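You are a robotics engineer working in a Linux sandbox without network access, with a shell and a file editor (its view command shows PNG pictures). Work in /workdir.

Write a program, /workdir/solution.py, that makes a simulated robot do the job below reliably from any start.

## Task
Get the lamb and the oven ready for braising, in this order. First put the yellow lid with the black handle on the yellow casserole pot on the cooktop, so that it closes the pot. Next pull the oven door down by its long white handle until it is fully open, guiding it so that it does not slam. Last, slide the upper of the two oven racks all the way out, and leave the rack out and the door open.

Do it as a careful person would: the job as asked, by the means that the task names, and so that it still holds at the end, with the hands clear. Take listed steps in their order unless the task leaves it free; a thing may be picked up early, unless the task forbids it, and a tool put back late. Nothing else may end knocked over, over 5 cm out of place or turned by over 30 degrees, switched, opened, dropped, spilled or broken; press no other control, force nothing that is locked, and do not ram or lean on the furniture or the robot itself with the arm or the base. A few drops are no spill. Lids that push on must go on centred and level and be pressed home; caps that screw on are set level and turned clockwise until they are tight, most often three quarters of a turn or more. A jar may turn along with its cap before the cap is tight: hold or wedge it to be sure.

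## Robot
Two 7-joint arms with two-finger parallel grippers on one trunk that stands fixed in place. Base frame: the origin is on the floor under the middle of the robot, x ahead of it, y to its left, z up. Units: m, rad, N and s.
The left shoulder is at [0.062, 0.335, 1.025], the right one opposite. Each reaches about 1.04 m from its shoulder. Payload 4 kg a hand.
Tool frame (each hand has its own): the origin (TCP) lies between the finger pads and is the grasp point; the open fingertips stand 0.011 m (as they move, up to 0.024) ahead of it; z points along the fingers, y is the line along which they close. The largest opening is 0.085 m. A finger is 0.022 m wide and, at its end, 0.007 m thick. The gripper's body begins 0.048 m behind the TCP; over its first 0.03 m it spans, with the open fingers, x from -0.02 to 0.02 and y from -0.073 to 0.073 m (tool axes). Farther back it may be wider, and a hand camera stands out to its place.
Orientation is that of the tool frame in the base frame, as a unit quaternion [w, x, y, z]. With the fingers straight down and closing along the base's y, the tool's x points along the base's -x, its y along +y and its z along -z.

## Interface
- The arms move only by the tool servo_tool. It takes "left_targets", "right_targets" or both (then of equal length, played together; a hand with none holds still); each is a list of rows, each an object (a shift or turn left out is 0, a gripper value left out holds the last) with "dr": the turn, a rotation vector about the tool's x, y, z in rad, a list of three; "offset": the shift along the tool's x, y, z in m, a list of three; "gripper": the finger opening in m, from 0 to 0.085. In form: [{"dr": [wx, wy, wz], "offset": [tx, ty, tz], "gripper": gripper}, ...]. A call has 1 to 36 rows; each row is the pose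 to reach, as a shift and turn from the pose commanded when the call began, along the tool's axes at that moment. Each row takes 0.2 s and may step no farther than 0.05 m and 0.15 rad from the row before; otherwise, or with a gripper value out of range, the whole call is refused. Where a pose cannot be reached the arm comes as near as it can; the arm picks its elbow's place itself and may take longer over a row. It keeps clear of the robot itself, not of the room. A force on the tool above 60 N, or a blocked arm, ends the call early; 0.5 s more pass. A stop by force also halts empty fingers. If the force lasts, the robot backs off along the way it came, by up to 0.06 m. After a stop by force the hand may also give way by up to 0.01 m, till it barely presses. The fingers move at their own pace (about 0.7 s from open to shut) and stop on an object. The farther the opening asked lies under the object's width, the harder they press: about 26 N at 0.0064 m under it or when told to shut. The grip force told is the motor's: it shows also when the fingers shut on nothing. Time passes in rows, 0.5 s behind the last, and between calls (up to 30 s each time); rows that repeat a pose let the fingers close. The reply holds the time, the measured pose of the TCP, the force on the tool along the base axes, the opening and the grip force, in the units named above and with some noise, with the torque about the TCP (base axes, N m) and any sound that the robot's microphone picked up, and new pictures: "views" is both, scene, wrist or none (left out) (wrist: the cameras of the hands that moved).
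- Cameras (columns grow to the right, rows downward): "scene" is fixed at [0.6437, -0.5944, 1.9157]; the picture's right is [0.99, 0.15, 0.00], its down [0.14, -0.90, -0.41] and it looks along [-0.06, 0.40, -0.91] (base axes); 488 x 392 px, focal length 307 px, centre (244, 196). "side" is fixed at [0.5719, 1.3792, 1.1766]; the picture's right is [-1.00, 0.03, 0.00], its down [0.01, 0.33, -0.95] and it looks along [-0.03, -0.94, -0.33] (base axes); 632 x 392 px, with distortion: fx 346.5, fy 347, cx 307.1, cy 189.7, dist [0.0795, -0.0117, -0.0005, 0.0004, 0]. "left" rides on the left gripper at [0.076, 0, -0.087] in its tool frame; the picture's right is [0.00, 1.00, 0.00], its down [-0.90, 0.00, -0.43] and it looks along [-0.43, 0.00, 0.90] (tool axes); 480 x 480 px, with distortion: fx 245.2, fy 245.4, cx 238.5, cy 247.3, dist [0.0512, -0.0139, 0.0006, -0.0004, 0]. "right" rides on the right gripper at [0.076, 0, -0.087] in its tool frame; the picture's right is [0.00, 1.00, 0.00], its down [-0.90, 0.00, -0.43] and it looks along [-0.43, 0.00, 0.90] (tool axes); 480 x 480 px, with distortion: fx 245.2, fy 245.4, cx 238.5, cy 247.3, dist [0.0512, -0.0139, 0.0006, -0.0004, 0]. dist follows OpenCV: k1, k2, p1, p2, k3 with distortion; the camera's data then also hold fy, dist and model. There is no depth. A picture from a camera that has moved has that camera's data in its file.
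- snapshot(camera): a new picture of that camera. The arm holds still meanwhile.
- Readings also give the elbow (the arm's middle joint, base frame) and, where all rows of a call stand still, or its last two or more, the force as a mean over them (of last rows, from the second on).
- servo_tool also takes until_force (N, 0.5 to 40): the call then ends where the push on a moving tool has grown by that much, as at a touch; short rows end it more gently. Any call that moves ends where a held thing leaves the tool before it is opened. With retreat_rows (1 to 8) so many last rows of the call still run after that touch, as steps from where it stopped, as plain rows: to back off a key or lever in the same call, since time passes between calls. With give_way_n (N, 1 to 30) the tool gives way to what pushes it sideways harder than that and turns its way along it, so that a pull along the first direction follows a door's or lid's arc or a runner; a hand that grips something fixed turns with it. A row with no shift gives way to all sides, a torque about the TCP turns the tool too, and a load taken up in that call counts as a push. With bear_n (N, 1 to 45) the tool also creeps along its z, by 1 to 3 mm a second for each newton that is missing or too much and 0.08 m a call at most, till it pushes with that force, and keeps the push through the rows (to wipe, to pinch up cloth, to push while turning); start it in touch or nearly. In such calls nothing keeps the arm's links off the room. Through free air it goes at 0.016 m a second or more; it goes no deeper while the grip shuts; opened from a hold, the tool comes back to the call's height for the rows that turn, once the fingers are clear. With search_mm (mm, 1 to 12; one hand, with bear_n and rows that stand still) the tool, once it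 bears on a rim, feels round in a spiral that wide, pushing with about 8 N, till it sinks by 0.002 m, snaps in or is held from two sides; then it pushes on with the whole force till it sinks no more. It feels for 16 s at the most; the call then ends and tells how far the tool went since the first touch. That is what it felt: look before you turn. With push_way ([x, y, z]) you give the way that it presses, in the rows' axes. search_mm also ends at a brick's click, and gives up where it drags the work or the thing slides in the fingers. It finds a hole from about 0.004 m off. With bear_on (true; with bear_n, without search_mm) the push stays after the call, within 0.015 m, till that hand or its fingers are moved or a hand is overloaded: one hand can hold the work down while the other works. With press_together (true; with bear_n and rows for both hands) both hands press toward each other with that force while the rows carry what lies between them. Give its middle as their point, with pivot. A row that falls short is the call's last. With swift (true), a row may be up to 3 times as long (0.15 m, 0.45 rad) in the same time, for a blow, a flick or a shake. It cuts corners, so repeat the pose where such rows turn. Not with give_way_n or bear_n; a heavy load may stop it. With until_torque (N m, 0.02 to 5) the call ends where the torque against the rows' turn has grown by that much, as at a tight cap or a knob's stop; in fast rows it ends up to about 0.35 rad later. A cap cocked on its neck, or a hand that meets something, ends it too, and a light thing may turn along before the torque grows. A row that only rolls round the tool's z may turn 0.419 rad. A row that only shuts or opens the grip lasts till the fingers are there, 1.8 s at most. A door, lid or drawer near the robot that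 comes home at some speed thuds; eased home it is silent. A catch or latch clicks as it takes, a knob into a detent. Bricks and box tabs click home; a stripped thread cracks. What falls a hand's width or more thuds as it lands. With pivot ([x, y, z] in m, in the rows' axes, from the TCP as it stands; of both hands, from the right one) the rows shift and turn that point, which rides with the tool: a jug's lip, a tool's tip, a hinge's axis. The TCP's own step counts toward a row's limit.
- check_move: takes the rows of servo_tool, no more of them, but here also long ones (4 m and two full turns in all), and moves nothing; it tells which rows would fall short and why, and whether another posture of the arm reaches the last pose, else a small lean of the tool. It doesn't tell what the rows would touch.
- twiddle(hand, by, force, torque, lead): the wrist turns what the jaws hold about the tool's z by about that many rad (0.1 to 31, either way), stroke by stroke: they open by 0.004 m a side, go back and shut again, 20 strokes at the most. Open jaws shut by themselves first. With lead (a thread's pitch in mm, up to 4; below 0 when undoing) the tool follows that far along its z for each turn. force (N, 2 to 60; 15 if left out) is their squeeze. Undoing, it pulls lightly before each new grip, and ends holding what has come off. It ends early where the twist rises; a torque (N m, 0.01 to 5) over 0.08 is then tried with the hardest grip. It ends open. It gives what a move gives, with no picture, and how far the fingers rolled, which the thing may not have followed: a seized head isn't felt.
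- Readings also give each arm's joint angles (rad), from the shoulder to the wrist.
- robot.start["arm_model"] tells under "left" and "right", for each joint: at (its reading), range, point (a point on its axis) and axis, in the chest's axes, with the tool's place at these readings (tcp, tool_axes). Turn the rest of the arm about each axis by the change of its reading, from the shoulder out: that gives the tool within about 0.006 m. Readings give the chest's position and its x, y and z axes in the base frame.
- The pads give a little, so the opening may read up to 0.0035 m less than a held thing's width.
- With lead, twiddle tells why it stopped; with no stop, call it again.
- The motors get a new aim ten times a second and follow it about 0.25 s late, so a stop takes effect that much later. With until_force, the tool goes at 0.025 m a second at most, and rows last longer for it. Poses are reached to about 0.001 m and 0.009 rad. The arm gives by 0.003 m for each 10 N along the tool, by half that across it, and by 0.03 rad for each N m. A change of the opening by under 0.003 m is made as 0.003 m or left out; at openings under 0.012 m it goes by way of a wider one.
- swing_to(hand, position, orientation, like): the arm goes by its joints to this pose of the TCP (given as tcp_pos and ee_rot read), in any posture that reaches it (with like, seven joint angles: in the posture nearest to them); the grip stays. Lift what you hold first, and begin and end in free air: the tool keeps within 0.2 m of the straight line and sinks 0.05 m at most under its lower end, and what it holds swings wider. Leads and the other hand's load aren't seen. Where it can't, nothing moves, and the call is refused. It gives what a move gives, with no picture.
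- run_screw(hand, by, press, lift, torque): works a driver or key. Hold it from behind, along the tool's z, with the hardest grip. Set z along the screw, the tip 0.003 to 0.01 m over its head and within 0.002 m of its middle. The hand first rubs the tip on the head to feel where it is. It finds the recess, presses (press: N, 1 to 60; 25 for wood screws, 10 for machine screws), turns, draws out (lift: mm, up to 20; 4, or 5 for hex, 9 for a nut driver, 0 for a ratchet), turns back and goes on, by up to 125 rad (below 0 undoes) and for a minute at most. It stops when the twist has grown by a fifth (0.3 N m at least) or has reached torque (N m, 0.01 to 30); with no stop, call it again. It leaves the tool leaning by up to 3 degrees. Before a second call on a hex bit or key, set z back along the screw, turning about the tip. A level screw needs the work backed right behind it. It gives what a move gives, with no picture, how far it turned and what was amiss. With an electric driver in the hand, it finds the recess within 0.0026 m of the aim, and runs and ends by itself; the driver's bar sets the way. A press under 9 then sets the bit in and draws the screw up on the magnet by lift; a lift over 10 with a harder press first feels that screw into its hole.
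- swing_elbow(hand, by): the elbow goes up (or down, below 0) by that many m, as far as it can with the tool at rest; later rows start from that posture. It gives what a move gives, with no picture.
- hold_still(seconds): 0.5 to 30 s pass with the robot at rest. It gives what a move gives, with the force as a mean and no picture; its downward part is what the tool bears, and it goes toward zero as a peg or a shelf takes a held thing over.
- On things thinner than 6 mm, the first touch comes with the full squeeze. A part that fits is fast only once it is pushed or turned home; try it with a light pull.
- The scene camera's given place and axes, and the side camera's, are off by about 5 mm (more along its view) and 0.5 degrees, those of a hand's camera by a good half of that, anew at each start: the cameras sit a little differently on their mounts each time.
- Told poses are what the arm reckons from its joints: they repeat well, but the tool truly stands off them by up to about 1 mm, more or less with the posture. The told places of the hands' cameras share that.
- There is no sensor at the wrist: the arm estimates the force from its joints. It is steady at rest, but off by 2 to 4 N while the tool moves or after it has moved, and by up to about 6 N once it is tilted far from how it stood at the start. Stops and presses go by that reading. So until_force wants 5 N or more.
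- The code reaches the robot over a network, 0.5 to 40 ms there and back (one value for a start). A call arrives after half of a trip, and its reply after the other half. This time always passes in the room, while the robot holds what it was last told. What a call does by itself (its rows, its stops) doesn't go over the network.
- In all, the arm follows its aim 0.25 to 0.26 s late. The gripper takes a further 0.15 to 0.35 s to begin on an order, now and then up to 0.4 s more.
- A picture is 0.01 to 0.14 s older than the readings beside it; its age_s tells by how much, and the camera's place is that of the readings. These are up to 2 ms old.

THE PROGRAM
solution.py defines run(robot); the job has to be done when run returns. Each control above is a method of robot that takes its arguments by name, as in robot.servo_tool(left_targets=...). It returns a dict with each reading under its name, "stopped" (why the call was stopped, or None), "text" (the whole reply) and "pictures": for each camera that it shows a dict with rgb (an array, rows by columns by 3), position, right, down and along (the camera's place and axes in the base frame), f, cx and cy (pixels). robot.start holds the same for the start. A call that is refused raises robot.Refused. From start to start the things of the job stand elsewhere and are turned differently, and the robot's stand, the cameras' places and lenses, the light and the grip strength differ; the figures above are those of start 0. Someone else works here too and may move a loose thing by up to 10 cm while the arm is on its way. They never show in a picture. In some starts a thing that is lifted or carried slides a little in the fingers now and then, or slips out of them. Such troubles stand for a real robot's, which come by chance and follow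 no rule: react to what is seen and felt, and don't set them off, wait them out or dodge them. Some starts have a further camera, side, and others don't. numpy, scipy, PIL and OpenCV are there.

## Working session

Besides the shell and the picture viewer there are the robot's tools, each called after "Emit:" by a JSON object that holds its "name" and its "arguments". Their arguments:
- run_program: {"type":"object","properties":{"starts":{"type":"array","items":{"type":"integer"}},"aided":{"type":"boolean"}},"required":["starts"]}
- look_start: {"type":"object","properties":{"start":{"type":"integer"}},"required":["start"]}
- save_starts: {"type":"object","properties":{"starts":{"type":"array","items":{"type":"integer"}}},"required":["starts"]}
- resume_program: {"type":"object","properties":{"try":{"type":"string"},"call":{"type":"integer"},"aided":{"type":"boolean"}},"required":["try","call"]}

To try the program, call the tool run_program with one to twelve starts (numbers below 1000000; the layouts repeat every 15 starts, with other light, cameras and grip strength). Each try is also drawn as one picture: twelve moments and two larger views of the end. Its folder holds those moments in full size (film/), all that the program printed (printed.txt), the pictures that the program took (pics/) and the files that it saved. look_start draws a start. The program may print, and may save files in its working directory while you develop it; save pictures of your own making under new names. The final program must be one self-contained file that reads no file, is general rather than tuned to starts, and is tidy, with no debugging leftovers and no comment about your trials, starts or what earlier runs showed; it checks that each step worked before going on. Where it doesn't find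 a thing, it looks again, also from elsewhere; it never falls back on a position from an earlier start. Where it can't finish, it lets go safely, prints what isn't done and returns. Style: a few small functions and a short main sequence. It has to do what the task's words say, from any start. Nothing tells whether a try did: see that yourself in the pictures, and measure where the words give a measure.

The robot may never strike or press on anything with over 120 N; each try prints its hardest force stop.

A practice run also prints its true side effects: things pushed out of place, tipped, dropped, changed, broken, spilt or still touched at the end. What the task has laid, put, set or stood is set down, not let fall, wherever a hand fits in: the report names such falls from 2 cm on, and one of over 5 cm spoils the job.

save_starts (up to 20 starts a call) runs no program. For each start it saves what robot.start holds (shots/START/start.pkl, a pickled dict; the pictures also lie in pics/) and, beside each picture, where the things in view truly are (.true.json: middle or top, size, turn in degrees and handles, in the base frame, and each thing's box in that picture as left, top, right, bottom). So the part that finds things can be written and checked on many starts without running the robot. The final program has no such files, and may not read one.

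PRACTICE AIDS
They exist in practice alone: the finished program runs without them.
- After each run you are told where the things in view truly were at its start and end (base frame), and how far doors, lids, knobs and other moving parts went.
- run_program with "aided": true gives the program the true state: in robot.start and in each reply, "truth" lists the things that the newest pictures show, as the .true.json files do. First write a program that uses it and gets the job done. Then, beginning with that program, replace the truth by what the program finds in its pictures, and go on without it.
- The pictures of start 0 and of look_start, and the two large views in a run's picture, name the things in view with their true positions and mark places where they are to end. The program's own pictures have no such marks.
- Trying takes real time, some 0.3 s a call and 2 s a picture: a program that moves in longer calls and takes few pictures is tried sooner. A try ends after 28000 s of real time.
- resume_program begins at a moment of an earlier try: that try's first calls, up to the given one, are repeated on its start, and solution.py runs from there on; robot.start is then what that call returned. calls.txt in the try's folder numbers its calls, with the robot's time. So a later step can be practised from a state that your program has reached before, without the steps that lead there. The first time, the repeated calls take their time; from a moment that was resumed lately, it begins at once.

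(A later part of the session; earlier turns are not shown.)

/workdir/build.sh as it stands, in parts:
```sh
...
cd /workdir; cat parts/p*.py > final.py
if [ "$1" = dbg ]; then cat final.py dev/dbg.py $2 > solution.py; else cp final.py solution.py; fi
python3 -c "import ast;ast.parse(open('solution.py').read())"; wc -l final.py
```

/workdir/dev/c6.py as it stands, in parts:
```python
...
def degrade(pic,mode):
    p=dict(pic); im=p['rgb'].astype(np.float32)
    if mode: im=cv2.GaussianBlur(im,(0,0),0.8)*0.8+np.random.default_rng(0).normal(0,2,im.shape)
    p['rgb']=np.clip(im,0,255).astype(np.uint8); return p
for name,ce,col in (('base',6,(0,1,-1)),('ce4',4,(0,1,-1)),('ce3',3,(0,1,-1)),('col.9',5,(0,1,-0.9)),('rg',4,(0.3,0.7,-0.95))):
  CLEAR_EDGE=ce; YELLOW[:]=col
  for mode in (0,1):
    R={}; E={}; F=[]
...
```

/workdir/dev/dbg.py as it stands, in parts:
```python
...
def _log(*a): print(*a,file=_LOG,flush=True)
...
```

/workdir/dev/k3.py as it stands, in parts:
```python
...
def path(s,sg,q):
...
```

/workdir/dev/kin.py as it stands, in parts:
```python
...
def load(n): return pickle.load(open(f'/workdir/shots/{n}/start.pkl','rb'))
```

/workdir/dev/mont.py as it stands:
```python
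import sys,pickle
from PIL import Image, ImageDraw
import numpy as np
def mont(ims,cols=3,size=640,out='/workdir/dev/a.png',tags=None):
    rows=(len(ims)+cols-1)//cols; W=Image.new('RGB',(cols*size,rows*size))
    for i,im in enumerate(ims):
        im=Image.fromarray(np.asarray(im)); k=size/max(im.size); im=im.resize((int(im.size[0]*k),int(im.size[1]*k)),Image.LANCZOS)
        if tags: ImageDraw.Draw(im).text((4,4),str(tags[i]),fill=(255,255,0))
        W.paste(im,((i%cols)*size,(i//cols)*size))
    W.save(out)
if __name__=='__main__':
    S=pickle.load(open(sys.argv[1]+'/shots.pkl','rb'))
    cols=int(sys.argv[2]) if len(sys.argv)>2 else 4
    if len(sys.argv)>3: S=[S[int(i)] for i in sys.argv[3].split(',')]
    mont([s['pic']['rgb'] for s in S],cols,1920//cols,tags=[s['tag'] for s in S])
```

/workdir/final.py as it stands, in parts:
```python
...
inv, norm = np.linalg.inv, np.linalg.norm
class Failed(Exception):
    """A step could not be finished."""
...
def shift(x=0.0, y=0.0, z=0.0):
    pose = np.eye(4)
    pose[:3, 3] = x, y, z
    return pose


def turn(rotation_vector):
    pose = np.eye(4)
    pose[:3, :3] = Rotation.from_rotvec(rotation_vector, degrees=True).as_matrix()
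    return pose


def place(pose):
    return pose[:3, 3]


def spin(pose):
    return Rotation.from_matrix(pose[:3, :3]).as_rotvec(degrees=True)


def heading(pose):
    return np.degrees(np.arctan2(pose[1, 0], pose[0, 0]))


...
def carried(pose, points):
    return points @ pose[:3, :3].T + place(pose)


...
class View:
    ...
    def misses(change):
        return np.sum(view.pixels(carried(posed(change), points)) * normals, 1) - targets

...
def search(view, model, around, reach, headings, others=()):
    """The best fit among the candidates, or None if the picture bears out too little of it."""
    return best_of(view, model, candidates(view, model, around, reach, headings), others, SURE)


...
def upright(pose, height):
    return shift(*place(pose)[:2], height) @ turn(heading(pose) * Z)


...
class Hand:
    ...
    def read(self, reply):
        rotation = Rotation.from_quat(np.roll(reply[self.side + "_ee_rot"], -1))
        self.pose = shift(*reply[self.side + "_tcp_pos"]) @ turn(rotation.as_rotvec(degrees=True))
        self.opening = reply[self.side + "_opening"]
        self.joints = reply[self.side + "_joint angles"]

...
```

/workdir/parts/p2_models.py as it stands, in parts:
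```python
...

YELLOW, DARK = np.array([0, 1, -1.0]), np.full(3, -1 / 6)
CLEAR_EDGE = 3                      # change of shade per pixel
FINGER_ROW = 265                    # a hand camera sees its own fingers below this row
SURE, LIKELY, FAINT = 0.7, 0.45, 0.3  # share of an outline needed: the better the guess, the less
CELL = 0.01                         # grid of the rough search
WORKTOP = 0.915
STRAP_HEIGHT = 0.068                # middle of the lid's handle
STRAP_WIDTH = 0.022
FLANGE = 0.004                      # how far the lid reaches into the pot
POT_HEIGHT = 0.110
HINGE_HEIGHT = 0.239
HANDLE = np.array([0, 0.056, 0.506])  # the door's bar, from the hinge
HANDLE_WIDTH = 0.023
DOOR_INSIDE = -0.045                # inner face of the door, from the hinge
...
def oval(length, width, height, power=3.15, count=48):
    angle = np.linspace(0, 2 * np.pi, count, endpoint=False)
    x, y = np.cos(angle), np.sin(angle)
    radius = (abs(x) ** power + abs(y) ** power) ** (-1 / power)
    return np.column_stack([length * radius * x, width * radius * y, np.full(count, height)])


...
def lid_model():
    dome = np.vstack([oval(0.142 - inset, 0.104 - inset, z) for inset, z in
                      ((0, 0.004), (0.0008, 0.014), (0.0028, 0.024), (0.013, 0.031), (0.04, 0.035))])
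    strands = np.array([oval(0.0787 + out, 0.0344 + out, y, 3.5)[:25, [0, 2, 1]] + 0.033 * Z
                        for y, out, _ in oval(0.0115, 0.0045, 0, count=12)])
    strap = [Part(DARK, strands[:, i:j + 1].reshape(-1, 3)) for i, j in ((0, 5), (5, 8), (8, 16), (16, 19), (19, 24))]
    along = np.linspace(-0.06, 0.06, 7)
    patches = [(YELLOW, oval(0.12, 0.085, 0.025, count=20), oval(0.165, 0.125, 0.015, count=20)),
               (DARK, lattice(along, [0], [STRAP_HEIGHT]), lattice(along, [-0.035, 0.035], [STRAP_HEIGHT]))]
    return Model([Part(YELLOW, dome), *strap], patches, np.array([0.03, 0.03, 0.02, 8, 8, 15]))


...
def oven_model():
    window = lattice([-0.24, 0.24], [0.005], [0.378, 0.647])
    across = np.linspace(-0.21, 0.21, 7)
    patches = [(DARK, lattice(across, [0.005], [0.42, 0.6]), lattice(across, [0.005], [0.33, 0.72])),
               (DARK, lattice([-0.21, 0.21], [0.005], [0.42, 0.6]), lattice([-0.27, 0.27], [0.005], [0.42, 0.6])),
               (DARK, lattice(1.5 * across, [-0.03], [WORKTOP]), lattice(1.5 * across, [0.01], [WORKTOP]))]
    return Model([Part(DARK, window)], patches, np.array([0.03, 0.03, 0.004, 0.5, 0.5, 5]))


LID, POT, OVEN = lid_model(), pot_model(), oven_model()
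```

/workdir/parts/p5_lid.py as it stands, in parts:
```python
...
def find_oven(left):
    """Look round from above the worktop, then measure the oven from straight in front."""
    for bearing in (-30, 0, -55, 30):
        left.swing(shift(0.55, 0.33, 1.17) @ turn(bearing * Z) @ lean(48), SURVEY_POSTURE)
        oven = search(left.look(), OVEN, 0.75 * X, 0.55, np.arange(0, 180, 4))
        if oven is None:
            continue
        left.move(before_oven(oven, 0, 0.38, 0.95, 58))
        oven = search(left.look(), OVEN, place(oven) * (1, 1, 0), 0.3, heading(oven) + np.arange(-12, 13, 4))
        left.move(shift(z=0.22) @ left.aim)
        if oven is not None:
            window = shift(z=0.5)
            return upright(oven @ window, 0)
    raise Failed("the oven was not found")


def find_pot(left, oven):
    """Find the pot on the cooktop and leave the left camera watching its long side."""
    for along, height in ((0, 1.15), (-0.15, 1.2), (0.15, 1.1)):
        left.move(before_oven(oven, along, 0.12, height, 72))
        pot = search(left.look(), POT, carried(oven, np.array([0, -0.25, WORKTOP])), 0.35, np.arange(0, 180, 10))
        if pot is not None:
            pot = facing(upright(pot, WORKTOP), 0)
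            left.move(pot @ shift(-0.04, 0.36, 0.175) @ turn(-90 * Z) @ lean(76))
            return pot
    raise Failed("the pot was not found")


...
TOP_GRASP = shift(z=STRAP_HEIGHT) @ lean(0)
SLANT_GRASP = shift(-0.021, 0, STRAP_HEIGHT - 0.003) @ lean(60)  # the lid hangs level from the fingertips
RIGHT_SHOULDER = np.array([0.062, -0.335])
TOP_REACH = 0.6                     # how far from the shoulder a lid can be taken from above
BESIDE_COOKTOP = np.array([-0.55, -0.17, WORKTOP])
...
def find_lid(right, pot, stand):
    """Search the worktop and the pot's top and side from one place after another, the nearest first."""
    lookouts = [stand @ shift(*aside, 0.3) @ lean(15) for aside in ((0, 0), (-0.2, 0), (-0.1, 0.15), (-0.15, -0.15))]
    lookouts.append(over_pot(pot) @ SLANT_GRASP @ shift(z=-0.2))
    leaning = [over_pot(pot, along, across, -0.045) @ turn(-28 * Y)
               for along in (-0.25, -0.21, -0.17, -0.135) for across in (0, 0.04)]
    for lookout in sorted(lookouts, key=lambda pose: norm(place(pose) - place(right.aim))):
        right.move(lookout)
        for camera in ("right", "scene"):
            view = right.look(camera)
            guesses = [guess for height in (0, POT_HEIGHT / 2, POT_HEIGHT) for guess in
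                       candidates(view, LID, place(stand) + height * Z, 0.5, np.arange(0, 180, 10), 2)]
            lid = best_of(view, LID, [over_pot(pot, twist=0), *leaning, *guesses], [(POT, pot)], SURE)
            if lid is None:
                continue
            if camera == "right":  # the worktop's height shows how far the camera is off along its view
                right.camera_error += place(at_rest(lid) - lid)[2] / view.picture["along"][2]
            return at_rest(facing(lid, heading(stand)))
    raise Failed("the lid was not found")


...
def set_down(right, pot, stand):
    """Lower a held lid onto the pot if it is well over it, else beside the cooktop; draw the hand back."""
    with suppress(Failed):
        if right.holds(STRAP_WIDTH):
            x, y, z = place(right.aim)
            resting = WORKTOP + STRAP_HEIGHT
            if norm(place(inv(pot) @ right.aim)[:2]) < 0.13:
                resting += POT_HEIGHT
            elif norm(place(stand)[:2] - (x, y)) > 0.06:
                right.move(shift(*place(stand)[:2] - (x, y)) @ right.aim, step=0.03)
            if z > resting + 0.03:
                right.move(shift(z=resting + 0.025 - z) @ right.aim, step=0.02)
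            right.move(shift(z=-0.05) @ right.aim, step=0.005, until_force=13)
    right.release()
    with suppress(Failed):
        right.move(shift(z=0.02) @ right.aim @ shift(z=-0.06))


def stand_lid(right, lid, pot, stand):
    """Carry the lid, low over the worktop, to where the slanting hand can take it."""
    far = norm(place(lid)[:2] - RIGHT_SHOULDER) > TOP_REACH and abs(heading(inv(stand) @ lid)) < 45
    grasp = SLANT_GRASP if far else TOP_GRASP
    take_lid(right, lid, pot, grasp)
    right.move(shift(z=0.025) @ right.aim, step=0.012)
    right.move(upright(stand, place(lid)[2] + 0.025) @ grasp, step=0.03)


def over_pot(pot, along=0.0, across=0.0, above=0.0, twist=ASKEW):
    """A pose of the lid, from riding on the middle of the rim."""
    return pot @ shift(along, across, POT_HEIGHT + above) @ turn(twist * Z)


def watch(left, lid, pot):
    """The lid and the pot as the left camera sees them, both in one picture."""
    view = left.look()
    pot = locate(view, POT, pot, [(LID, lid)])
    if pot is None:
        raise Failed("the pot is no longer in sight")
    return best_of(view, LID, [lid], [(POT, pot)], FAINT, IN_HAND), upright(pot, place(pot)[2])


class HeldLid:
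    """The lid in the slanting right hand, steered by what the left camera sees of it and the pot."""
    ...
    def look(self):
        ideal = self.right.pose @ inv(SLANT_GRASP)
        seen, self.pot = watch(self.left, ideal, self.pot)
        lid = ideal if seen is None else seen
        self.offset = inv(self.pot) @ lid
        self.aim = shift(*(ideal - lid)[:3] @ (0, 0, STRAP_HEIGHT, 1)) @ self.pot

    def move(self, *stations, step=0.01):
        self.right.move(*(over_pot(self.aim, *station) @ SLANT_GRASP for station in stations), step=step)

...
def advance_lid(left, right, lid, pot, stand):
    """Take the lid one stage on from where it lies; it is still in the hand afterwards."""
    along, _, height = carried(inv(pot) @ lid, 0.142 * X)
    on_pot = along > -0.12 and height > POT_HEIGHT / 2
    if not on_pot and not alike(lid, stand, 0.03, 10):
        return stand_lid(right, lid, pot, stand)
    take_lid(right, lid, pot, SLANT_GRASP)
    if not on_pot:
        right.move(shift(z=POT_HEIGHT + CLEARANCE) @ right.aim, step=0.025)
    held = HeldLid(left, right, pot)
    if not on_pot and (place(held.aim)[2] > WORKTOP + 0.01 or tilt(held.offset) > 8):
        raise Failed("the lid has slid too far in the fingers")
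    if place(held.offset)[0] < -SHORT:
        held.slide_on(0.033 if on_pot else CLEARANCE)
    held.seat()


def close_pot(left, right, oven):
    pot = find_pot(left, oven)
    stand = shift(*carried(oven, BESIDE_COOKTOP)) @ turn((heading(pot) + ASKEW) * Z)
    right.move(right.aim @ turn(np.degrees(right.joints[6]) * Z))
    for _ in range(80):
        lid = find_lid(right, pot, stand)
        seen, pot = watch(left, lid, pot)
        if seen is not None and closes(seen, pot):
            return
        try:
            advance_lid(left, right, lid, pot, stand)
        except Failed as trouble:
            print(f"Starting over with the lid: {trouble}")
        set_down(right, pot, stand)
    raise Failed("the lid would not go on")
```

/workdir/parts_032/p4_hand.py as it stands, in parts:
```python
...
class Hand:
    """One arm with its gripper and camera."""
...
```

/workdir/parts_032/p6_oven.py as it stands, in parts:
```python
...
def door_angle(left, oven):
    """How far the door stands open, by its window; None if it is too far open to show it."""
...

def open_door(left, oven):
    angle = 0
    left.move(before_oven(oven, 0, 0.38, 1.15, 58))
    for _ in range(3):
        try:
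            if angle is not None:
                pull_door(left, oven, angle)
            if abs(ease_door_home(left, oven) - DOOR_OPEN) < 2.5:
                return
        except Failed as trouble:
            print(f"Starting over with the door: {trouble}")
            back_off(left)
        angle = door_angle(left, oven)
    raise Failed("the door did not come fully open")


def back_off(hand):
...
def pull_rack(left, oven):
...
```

View /workdir/dev/a.png

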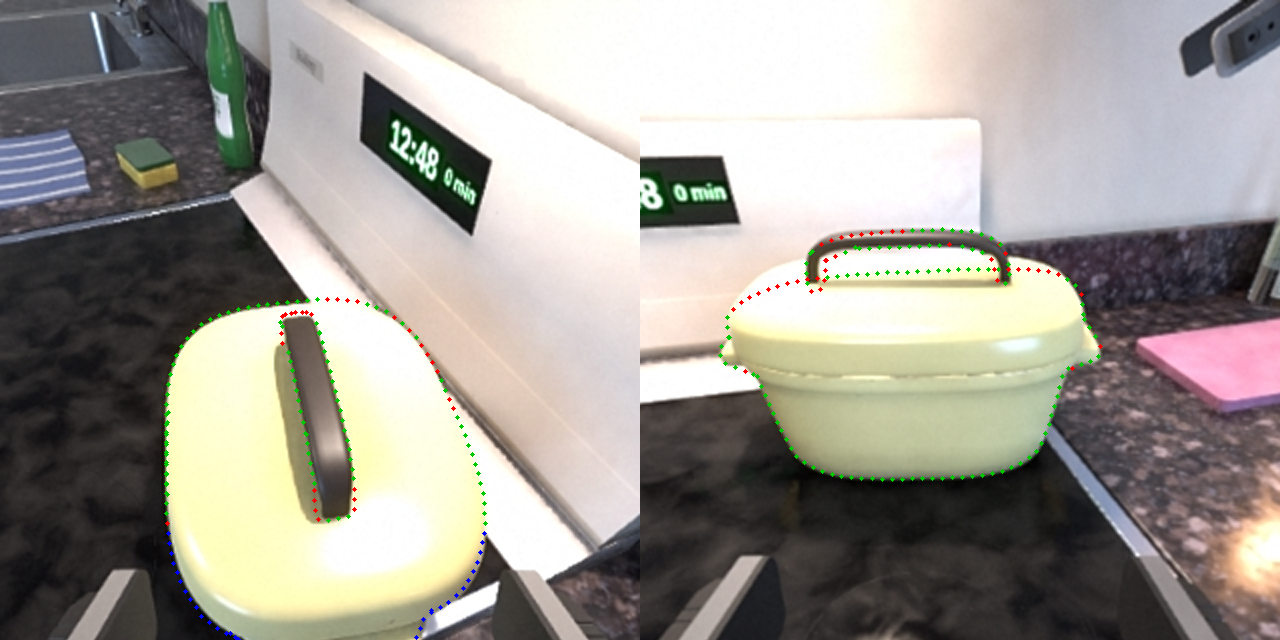

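```bash
cd /workdir; cat > dev/c8.py <<'E'
exec(open('/workdir/dev/T.py').read())
rows=[]
for n in range(75):
    s=pickle.load(open(f'/workdir/shots/{n}/start.pkl','rb')); r=[n]
    for c in ('left','right'):
        im=s['pictures'][c]['rgb'].astype(np.float32); body=im[420:470,200:280].reshape(-1,3).mean(0)
        g=cv2.cvtColor(im,cv2.COLOR_RGB2GRAY); gx=abs(cv2.Sobel(cv2.GaussianBlur(g,(0,0),0.5),cv2.CV_32F,1,0))[270:400]; g2=abs(cv2.Sobel(cv2.GaussianBlur(g,(0,0),2),cv2.CV_32F,1,0))[270:400]
        r+=[body[1],body[2]/body[1],np.percentile(gx,99.5)/np.percentile(g2,99.5),(g[420:470,200:280]-cv2.GaussianBlur(g,(0,0),2)[420:470,200:280]).std()]
    r.append(s['pictures']['scene']['rgb'].mean()); rows.append(r)
A=np.array(rows)
for k,name in enumerate(['Lbright','Lblue','Lsharp','Lnoise','Rbright','Rblue','Rsharp','Rnoise','scene'],1):
    o=np.argsort(A[:,k]); print(name,'low',[(int(A[i,0]),round(float(A[i,k]),2)) for i in o[:4]],'high',[(int(A[i,0]),round(float(A[i,k]),2)) for i in o[-4:]],'s13 %.2f s10 %.2f'%(A[13,k],A[10,k]))
E
python3 dev/c8.py
python3 - <<'E'
s=open('/workdir/dev/c6.py').read()
s=s.replace("if mode: im=cv2.GaussianBlur(im,(0,0),0.8)*0.8+np.random.default_rng(0).normal(0,2,im.shape)","if mode==1: im=cv2.GaussianBlur(im,(0,0),0.8)*0.7+np.random.default_rng(0).normal(0,2,im.shape)\n    if mode==2: im=im*1.25")
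s=s.replace("(('base',6,(0,1,-1)),('ce4',4,(0,1,-1)),('ce3',3,(0,1,-1)),('col.9',5,(0,1,-0.9)),('rg',4,(0.3,0.7,-0.95)))","(('ce3',3,(0,1,-1)),('col.9',3,(0,1,-0.9)),('col.8',3,(0,1,-0.8)))").replace("for mode in (0,1):","for mode in (0,1,2):")
s=s.replace("min(r),","sorted(r)[k=='lidwL'],")
open('/workdir/dev/c6.py','w').write(s)
E
python3 dev/c6.py
```

```text
Lbright low [(10, 28.68), (68, 29.62), (54, 31.37), (47, 33.59)] high [(51, 72.25), (29, 80.61), (9, 88.58), (1, 93.47)] s13 50.15 s10 28.68
Lblue low [(9, 1.02), (29, 1.05), (50, 1.06), (39, 1.08)] high [(2, 1.27), (62, 1.28), (72, 1.33), (47, 1.36)] s13 1.26 s10 1.23
Lsharp low [(10, 1.62), (58, 1.63), (68, 1.69), (32, 1.7)] high [(25, 2.21), (24, 2.21), (19, 2.24), (67, 2.3)] s13 1.99 s10 1.62
Lnoise low [(55, 0.65), (13, 0.93), (54, 0.97), (62, 0.98)] high [(4, 11.56), (9, 11.67), (46, 11.72), (33, 12.3)] s13 0.93 s10 1.54
Rbright low [(48, 28.32), (46, 29.0), (0, 29.64), (8, 30.49)] high [(16, 59.2), (37, 59.96), (41, 65.35), (58, 65.45)] s13 46.15 s10 42.89
Rblue low [(58, 1.04), (72, 1.06), (71, 1.07), (50, 1.07)] high [(65, 1.3), (47, 1.3), (30, 1.32), (0, 1.33)] s13 1.27 s10 1.13
Rsharp low [(34, 1.65), (11, 1.66), (47, 1.67), (30, 1.68)] high [(25, 2.21), (52, 2.25), (46, 2.29), (37, 2.3)] s13 2.13 s10 1.71
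Rnoise low [(9, 0.62), (1, 0.86), (74, 0.87), (2, 0.9)] high [(51, 2.41), (56, 2.5), (73, 2.54), (58, 13.79)] s13 1.15 s10 1.63
scene low [(21, 74.56), (65, 75.25), (54, 75.47), (8, 78.27)] high [(13, 108.84), (9, 114.3), (71, 121.87), (1, 128.19)] s13 108.84 s10 83.39
129
ce3 0 closedL 0.55/0.91 e5.7 closedP 0.81/0.89 e4.4 lidonL 0.75/0.91 e4.8 lidwL 0.73/0.95 e4.8 pot1P 0.86/0.90 e5.6 potwP 0.82/0.85 e4.7 takeL 0.83/0.95 e4.7 false [38. 38. 39.]
ce3 1 closedL 0.50/0.88 e5.6 closedP 0.62/0.81 e4.4 lidonL 0.68/0.91 e4.8 lidwL 0.71/0.94 e4.7 pot1P 0.72/0.82 e5.9 potwP 0.71/0.80 e4.6 takeL 0.80/0.94 e4.7 false []
ce3 2 closedL 0.53/0.80 e5.3 closedP 0.81/0.92 e4.4 lidonL 0.61/0.87 e6.0 lidwL 0.71/0.95 e4.7 pot1P 0.84/0.90 e5.8 potwP 0.81/0.87 e4.9 takeL 0.72/0.95 e4.8 false []
col.9 0 closedL 0.57/0.89 e5.7 closedP 0.76/0.85 e4.5 lidonL 0.75/0.91 e4.7 lidwL 0.71/0.95 e4.8 pot1P 0.85/0.87 e5.5 potwP 0.81/0.84 e4.7 takeL 0.84/0.95 e4.7 false [37. 39. 41.]
col.9 1 closedL 0.54/0.89 e5.7 closedP 0.73/0.81 e4.4 lidonL 0.76/0.91 e4.8 lidwL 0.71/0.95 e4.7 pot1P 0.72/0.81 e5.6 potwP 0.70/0.78 e4.7 takeL 0.80/0.94 e4.7 false []
col.9 2 closedL 0.56/0.85 e5.6 closedP 0.76/0.88 e4.4 lidonL 0.62/0.86 e5.7 lidwL 0.71/0.95 e4.7 pot1P 0.85/0.87 e5.7 potwP 0.81/0.85 e4.8 takeL 0.82/0.95 e4.7 false []
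col.8 0 closedL 0.58/0.88 e6.3 closedP 0.76/0.83 e4.5 lidonL 0.81/0.92 e4.7 lidwL 0.71/0.95 e4.7 pot1P 0.81/0.86 e5.5 potwP 0.79/0.82 e4.7 takeL 0.83/0.95 e4.6 false [38. 39. 40.]
col.8 1 closedL 0.55/0.86 e6.5 closedP 0.74/0.84 e4.5 lidonL 0.79/0.91 e4.8 lidwL 0.71/0.96 e4.7 pot1P 0.70/0.75 e5.5 potwP 0.63/0.73 e4.6 takeL 0.81/0.94 e4.6 false []
col.8 2 closedL 0.50/0.83 e5.8 closedP 0.78/0.86 e4.5 lidonL 0.65/0.86 e5.5 lidwL 0.71/0.95 e4.8 pot1P 0.75/0.86 e5.6 potwP 0.73/0.82 e4.7 takeL 0.81/0.95 e4.7 false []
```

```bash
cd /workdir; python3 - <<'E'
def sub(p,*pairs):
    s=open(p).read()
    for a,b in pairs:
        assert s.count(a)==1,(a,s.count(a)); s=s.replace(a,b)
    open(p,'w').write(s)
sub('parts/p2_models.py',("np.array([0, 1, -1.0])","np.array([0, 1, -0.9])"),("SURE, LIKELY, FAINT = 0.7, 0.45, 0.3  #","SURE, LIKELY, FAINT = 0.65, 0.5, 0.3  #"))
sub('parts/p4_hand.py',
("def find_pot(left, oven):","def find_pot(left, oven, others=()):"),
("""        pot = search(left.look(), POT, carried(oven, np.array([0, -0.25, WORKTOP])), 0.35, np.arange(0, 180, 10))
""","""        pot = search(left.look(), POT, cooktop, 0.35, np.arange(0, 180, 10), others)
"""),
("""    for along, height in ((0, 1.15)""","""    cooktop = carried(oven, np.array([0, -0.25, WORKTOP]))
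    for along, height in ((0, 1.15)"""),
("""            window = shift(z=0.5)
            return upright(oven @ window, 0)""","""            return upright(oven @ shift(z=WINDOW_HEIGHT), 0)"""))
sub('parts/p2_models.py',("HINGE_HEIGHT = 0.239\n","HINGE_HEIGHT = 0.239\nWINDOW_HEIGHT = 0.5125\n"),
("[0.005], [0.378, 0.647])","[0.005], [WINDOW_HEIGHT - 0.1345, WINDOW_HEIGHT + 0.1345])"),
("STRAP_HEIGHT = 0.068 ","LID_NOSE = 0.142                    # half its length\nSTRAP_HEIGHT = 0.068 "),("oval(0.142 - inset","oval(LID_NOSE - inset"))
sub('parts/p5_lid.py',
("TOP_REACH = 0.6  ","TOP_REACH = 0.62 "),
("""    far = norm(place(lid)[:2] - RIGHT_SHOULDER) > TOP_REACH and abs(heading(inv(stand) @ lid)) < 45
    grasp = SLANT_GRASP if far else TOP_GRASP
""","""    grasp = TOP_GRASP if norm(place(lid)[:2] - RIGHT_SHOULDER) < TOP_REACH else SLANT_GRASP
"""),
("0.142 * X","LID_NOSE * X"),
("""        right.move(lookout)
""","""        with suppress(Failed):
            right.move(lookout)
"""),
('''    """The lid and the pot as the left camera sees them, both in one picture."""''','''    """The lid and the pot as the left camera sees them, both in one picture; None for what it misses."""'''),
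("""        raise Failed("the pot is no longer in sight")
    return best_of""","""        return None, None
    return best_of"""),
("""        seen, self.pot = watch(self.left, ideal, self.pot)
""","""        seen, self.pot = watch(self.left, ideal, self.pot)
        if self.pot is None:
            raise Failed("the pot is no longer in sight")
"""),
("""    right.move(right.aim @ turn(np.degrees(right.joints[6]) * Z))
""","""    right.move(right.aim @ turn(np.degrees(right.joints[6]) * Z))  # the wrist to the middle of its range
"""),
("""        if seen is not None and closes(seen, pot):
            return
""","""        if pot is None:
            pot = find_pot(left, oven, [(LID, lid)])
            continue
        if seen is not None and closes(seen, pot):
            return
"""))
sub('parts/p6_oven.py',
("""def open_door(left, oven):
""",'''def open_door(left, oven):
    """Returns the oven's pose, which is measured anew if the hand missed the handle."""
'''),
("""DOOR_OPEN) < 2.5:
                return
""","""DOOR_OPEN) < 2.5:
                return oven
"""),
("""        angle = door_angle(left, oven)
""","""        angle = door_angle(left, oven)
        if angle is not None and angle < 5:
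            oven, angle = find_oven(left), 0
"""),
("        open_door(left, oven)\n","        oven = open_door(left, oven)\n"))
s=open('dev/dbg.py').read()
s+='''
_ocl=closes
def closes(lid,pot):
    o=inv(over_pot(pot, above=-FLANGE, twist=0)) @ lid; r=_ocl(lid,pot)
    if norm(place(o))<0.05: _log('      CLOSES',r,np.round(1000*place(o),1),np.round(spin(o),1))
    return r
'''
open('dev/dbg.py','w').write(s)
E
cat > dev/x4.py <<'E'

# ---- experiment: door and rack alone, with forced troubles
import os as _os
_N=int(_os.getcwd().split('start')[-1]); _of=Hand.follow; _done=set()
def _follow(self,path,**o):
    who=_in.stack(0)[1].function; who2=_in.stack(0)[2].function
    key=None
    if _N==71 and who=='pull_door' and len(path)==39: key,cut='a',20
    if _N==65 and who=='pull_door' and len(path)==55: key,cut='b',22
    if _N==54 and who=='pull_door' and len(path)==39: key,cut='a',35
    if _N in(71,65) and who2=='pull_rack' and len(path)>40: key,cut='c',30
    if key and key not in _done:
        _done.add(key); _of(self,path[:cut],**o); raise Failed('forced '+key)
    return _of(self,path,**o)
Hand.follow=_follow
def run(robot):
    left = Hand(robot, "left")
    oven=find_oven(left)
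    if _N==47: oven=oven@shift(0,0.035)
    try:
        oven=open_door(left,oven); pull_rack(left,oven); left.move(shift(z=0.2) @ left.aim); print('done')
    except Failed as e: print('FAILED',e)
E
./build.sh dbg dev/x4.py
```

```text
750 final.pyTraceback (most recent call last):
  File "<stdin>", line 7, in <module>
  File "<stdin>", line 4, in sub
AssertionError: ('def find_pot(left, oven):', 0)
```

Emit:
{"name": "run_program", "arguments": {"starts": [71,65,54,47], "aided": true}}

```text
start 71: the program crashed; ended at 88 s after 26 calls; force stops 0; side effects: none; picture: runs/039_start71/film.png
truly, at the start (base frame, m): casserole lid middle [0.458, -0.363, 0.952], turned -66.0 degrees; casserole pot middle [0.958, -0.345, 0.97], turned -150.0 degrees; oven door middle [0.869, 0.092, 0.516], turned to -0.0 degrees (shut 0.0, open 88.0); front right burner knob middle [0.632, -0.109, 0.848], turned to 0.0 degrees (shut 0.0, open 190.0)
truly, at the end (base frame, m): casserole lid middle [0.458, -0.363, 0.952], turned -66.0 degrees; casserole pot middle [0.958, -0.345, 0.97], turned -150.0 degrees; oven door middle [0.663, 0.298, 0.263], turned to 88.0 degrees (shut 0.0, open 88.0); upper oven rack middle [1.066, -0.104, 0.596], slid to 0.0 (shut 0.0, open 0.27); front right burner knob middle [0.632, -0.109, 0.848], turned to 0.0 degrees (shut 0.0, open 190.0)
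truly, parts that move: oven door turns from 0 (shut) to 88 (open) degrees: -0 at the start, -0 to 88 on the way, 88 at the end; front right burner knob turns from 0 (shut) to 190 (open) degrees: 0 at the start, 0 to 0 on the way, 0 at the end; oven dial turns from 0 (shut) to 240 (open) degrees: 0 at the start, 0 to 0 on the way, 0 at the end; back left burner knob turns from 0 (shut) to 190 (open) degrees: 0 at the start, 0 to 0 on the way, 0 at the end; back right burner knob turns from 0 (shut) to 190 (open) degrees: 0 at the start, 0 to 0 on the way, 0 at the end; front left burner knob turns from 0 (shut) to 190 (open) degrees: 0 at the start, 0 to 0 on the way, 0 at the end; upper oven rack slides from 0 (shut) to 270 (open) mm: 0 at the start, 0 to 0 on the way, 0 at the end
Starting over with the door: forced a
Traceback (most recent call last):
  File "solution.py", line 806, in run
    oven=open_door(left,oven); pull_rack(left,oven); left.move(shift(z=0.2) @ left.aim); print('done')
                               ~~~~~~~~~^^^^^^^^^^^
  File "solution.py", line 716, in pull_rack
    height = find_upper_rack(left, oven, front)
  File "solution.py", line 698, in find_upper_rack
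    points = carried(oven, lattice(across, [front], heights)).reshape(len(across), -1, 3)
             ~~~~~~~^^^^^^^^^^^^^^^^^^^^^^^^^^^^^^^^^^^^^^^^^
  File "solution.py", line 53, in carried
    return points @ pose[:3, :3].T + place(pose)
                    ~~~~^^^^^^^^
TypeError: 'NoneType' object is not subscriptable

start 65: the program ran to its end; ended at 45 s after 15 calls; force stops 0; side effects: oven door is still touched; picture: runs/039_start65/film.png
truly, at the start (base frame, m): casserole lid middle [0.454, -0.287, 0.952], turned 55.0 degrees; casserole pot middle [0.922, -0.38, 0.97], turned -150.0 degrees; oven door middle [0.834, 0.057, 0.516], turned to -0.0 degrees (shut 0.0, open 88.0); front right burner knob middle [0.597, -0.144, 0.848], turned to 0.0 degrees (shut 0.0, open 190.0)
truly, at the end (base frame, m): casserole lid middle [0.454, -0.287, 0.952], turned 55.0 degrees; casserole pot middle [0.922, -0.38, 0.97], turned -150.0 degrees; oven door middle [0.663, 0.228, 0.399], turned to 57.9 degrees (shut 0.0, open 88.0); upper oven rack middle [1.031, -0.139, 0.596], slid to 0.0 (shut 0.0, open 0.27); front right burner knob middle [0.597, -0.144, 0.848], turned to 0.0 degrees (shut 0.0, open 190.0)
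truly, parts that move: oven door turns from 0 (shut) to 88 (open) degrees: -0 at the start, -0 to 58.8 on the way, 57.9 at the end; front right burner knob turns from 0 (shut) to 190 (open) degrees: 0 at the start, 0 to 0 on the way, 0 at the end; oven dial turns from 0 (shut) to 240 (open) degrees: 0 at the start, 0 to 0 on the way, 0 at the end; back right burner knob turns from 0 (shut) to 190 (open) degrees: 0 at the start, 0 to 0 on the way, 0 at the end; back left burner knob turns from 0 (shut) to 190 (open) degrees: 0 at the start, 0 to 0 on the way, 0 at the end; front left burner knob turns from 0 (shut) to 190 (open) degrees: 0 at the start, 0 to 0 on the way, 0 at the end; upper oven rack slides from 0 (shut) to 270 (open) mm: 0 at the start, 0 to 0 on the way, 0 at the end
Starting over with the door: forced b
FAILED stopped in row 3 (left hand): the held thing left the tool; the commanded pose is now the measured one

start 54: the program ran to its end; ended at 45 s after 14 calls; force stops 0; side effects: none; picture: runs/039_start54/film.png
truly, at the start (base frame, m): casserole lid middle [0.447, -0.454, 0.952], turned 46.0 degrees; casserole pot middle [0.958, -0.345, 0.97], turned -150.0 degrees; oven door middle [0.869, 0.092, 0.516], turned to -0.0 degrees (shut 0.0, open 88.0); front right burner knob middle [0.632, -0.109, 0.848], turned to 0.0 degrees (shut 0.0, open 190.0)
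truly, at the end (base frame, m): casserole lid middle [0.447, -0.454, 0.952], turned 46.0 degrees; casserole pot middle [0.958, -0.345, 0.97], turned -150.0 degrees; oven door middle [0.663, 0.298, 0.263], turned to 88.0 degrees (shut 0.0, open 88.0); upper oven rack middle [1.066, -0.104, 0.596], slid to 0.0 (shut 0.0, open 0.27); front right burner knob middle [0.632, -0.109, 0.848], turned to 0.0 degrees (shut 0.0, open 190.0)
truly, parts that move: oven door turns from 0 (shut) to 88 (open) degrees: -0 at the start, -0 to 88 on the way, 88 at the end; front right burner knob turns from 0 (shut) to 190 (open) degrees: 0 at the start, 0 to 0 on the way, 0 at the end; oven dial turns from 0 (shut) to 240 (open) degrees: 0 at the start, 0 to 0 on the way, 0 at the end; back left burner knob turns from 0 (shut) to 190 (open) degrees: 0 at the start, 0 to 0 on the way, 0 at the end; back right burner knob turns from 0 (shut) to 190 (open) degrees: 0 at the start, 0 to 0 on the way, 0 at the end; front left burner knob turns from 0 (shut) to 190 (open) degrees: 0 at the start, 0 to 0 on the way, 0 at the end; upper oven rack slides from 0 (shut) to 270 (open) mm: 0 at the start, 0 to 0 on the way, 0 at the end
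Starting over with the door: forced a
FAILED the left hand fell short of a pose

start 47: the program ran to its end; ended at 34 s after 13 calls; force stops 0; side effects: none; picture: runs/039_start47/film.png
truly, at the start (base frame, m): casserole lid middle [0.444, -0.477, 0.952], turned 148.0 degrees; casserole pot middle [0.958, -0.345, 0.97], turned -150.0 degrees; oven door middle [0.869, 0.092, 0.516], turned to -0.0 degrees (shut 0.0, open 88.0); front right burner knob middle [0.632, -0.109, 0.848], turned to 0.0 degrees (shut 0.0, open 190.0)
truly, at the end (base frame, m): casserole lid middle [0.444, -0.477, 0.952], turned 148.0 degrees; casserole pot middle [0.958, -0.345, 0.97], turned -150.0 degrees; oven door middle [0.869, 0.092, 0.516], turned to -0.0 degrees (shut 0.0, open 88.0); oven dial middle [0.851, 0.111, 0.848], turned to 0.0 degrees (shut 0.0, open 240.0); back right burner knob middle [0.703, -0.038, 0.848], turned to 0.0 degrees (shut 0.0, open 190.0); back left burner knob middle [1.0, 0.259, 0.848], turned to 0.0 degrees (shut 0.0, open 190.0); front right burner knob middle [0.632, -0.109, 0.848], turned to 0.0 degrees (shut 0.0, open 190.0)
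truly, parts that move: oven door turns from 0 (shut) to 88 (open) degrees: -0 at the start, -0 to -0 on the way, -0 at the end; front right burner knob turns from 0 (shut) to 190 (open) degrees: 0 at the start, 0 to 0 on the way, 0 at the end; oven dial turns from 0 (shut) to 240 (open) degrees: 0 at the start, 0 to 0 on the way, 0 at the end; back left burner knob turns from 0 (shut) to 190 (open) degrees: 0 at the start, 0 to 0 on the way, 0 at the end; back right burner knob turns from 0 (shut) to 190 (open) degrees: 0 at the start, 0 to 0 on the way, 0 at the end; front left burner knob turns from 0 (shut) to 190 (open) degrees: 0 at the start, 0 to 0 on the way, 0 at the end
Starting over with the door: the left fingers shut to 0.000 m, not to 0.023 m
FAILED the left hand fell short of a pose
```

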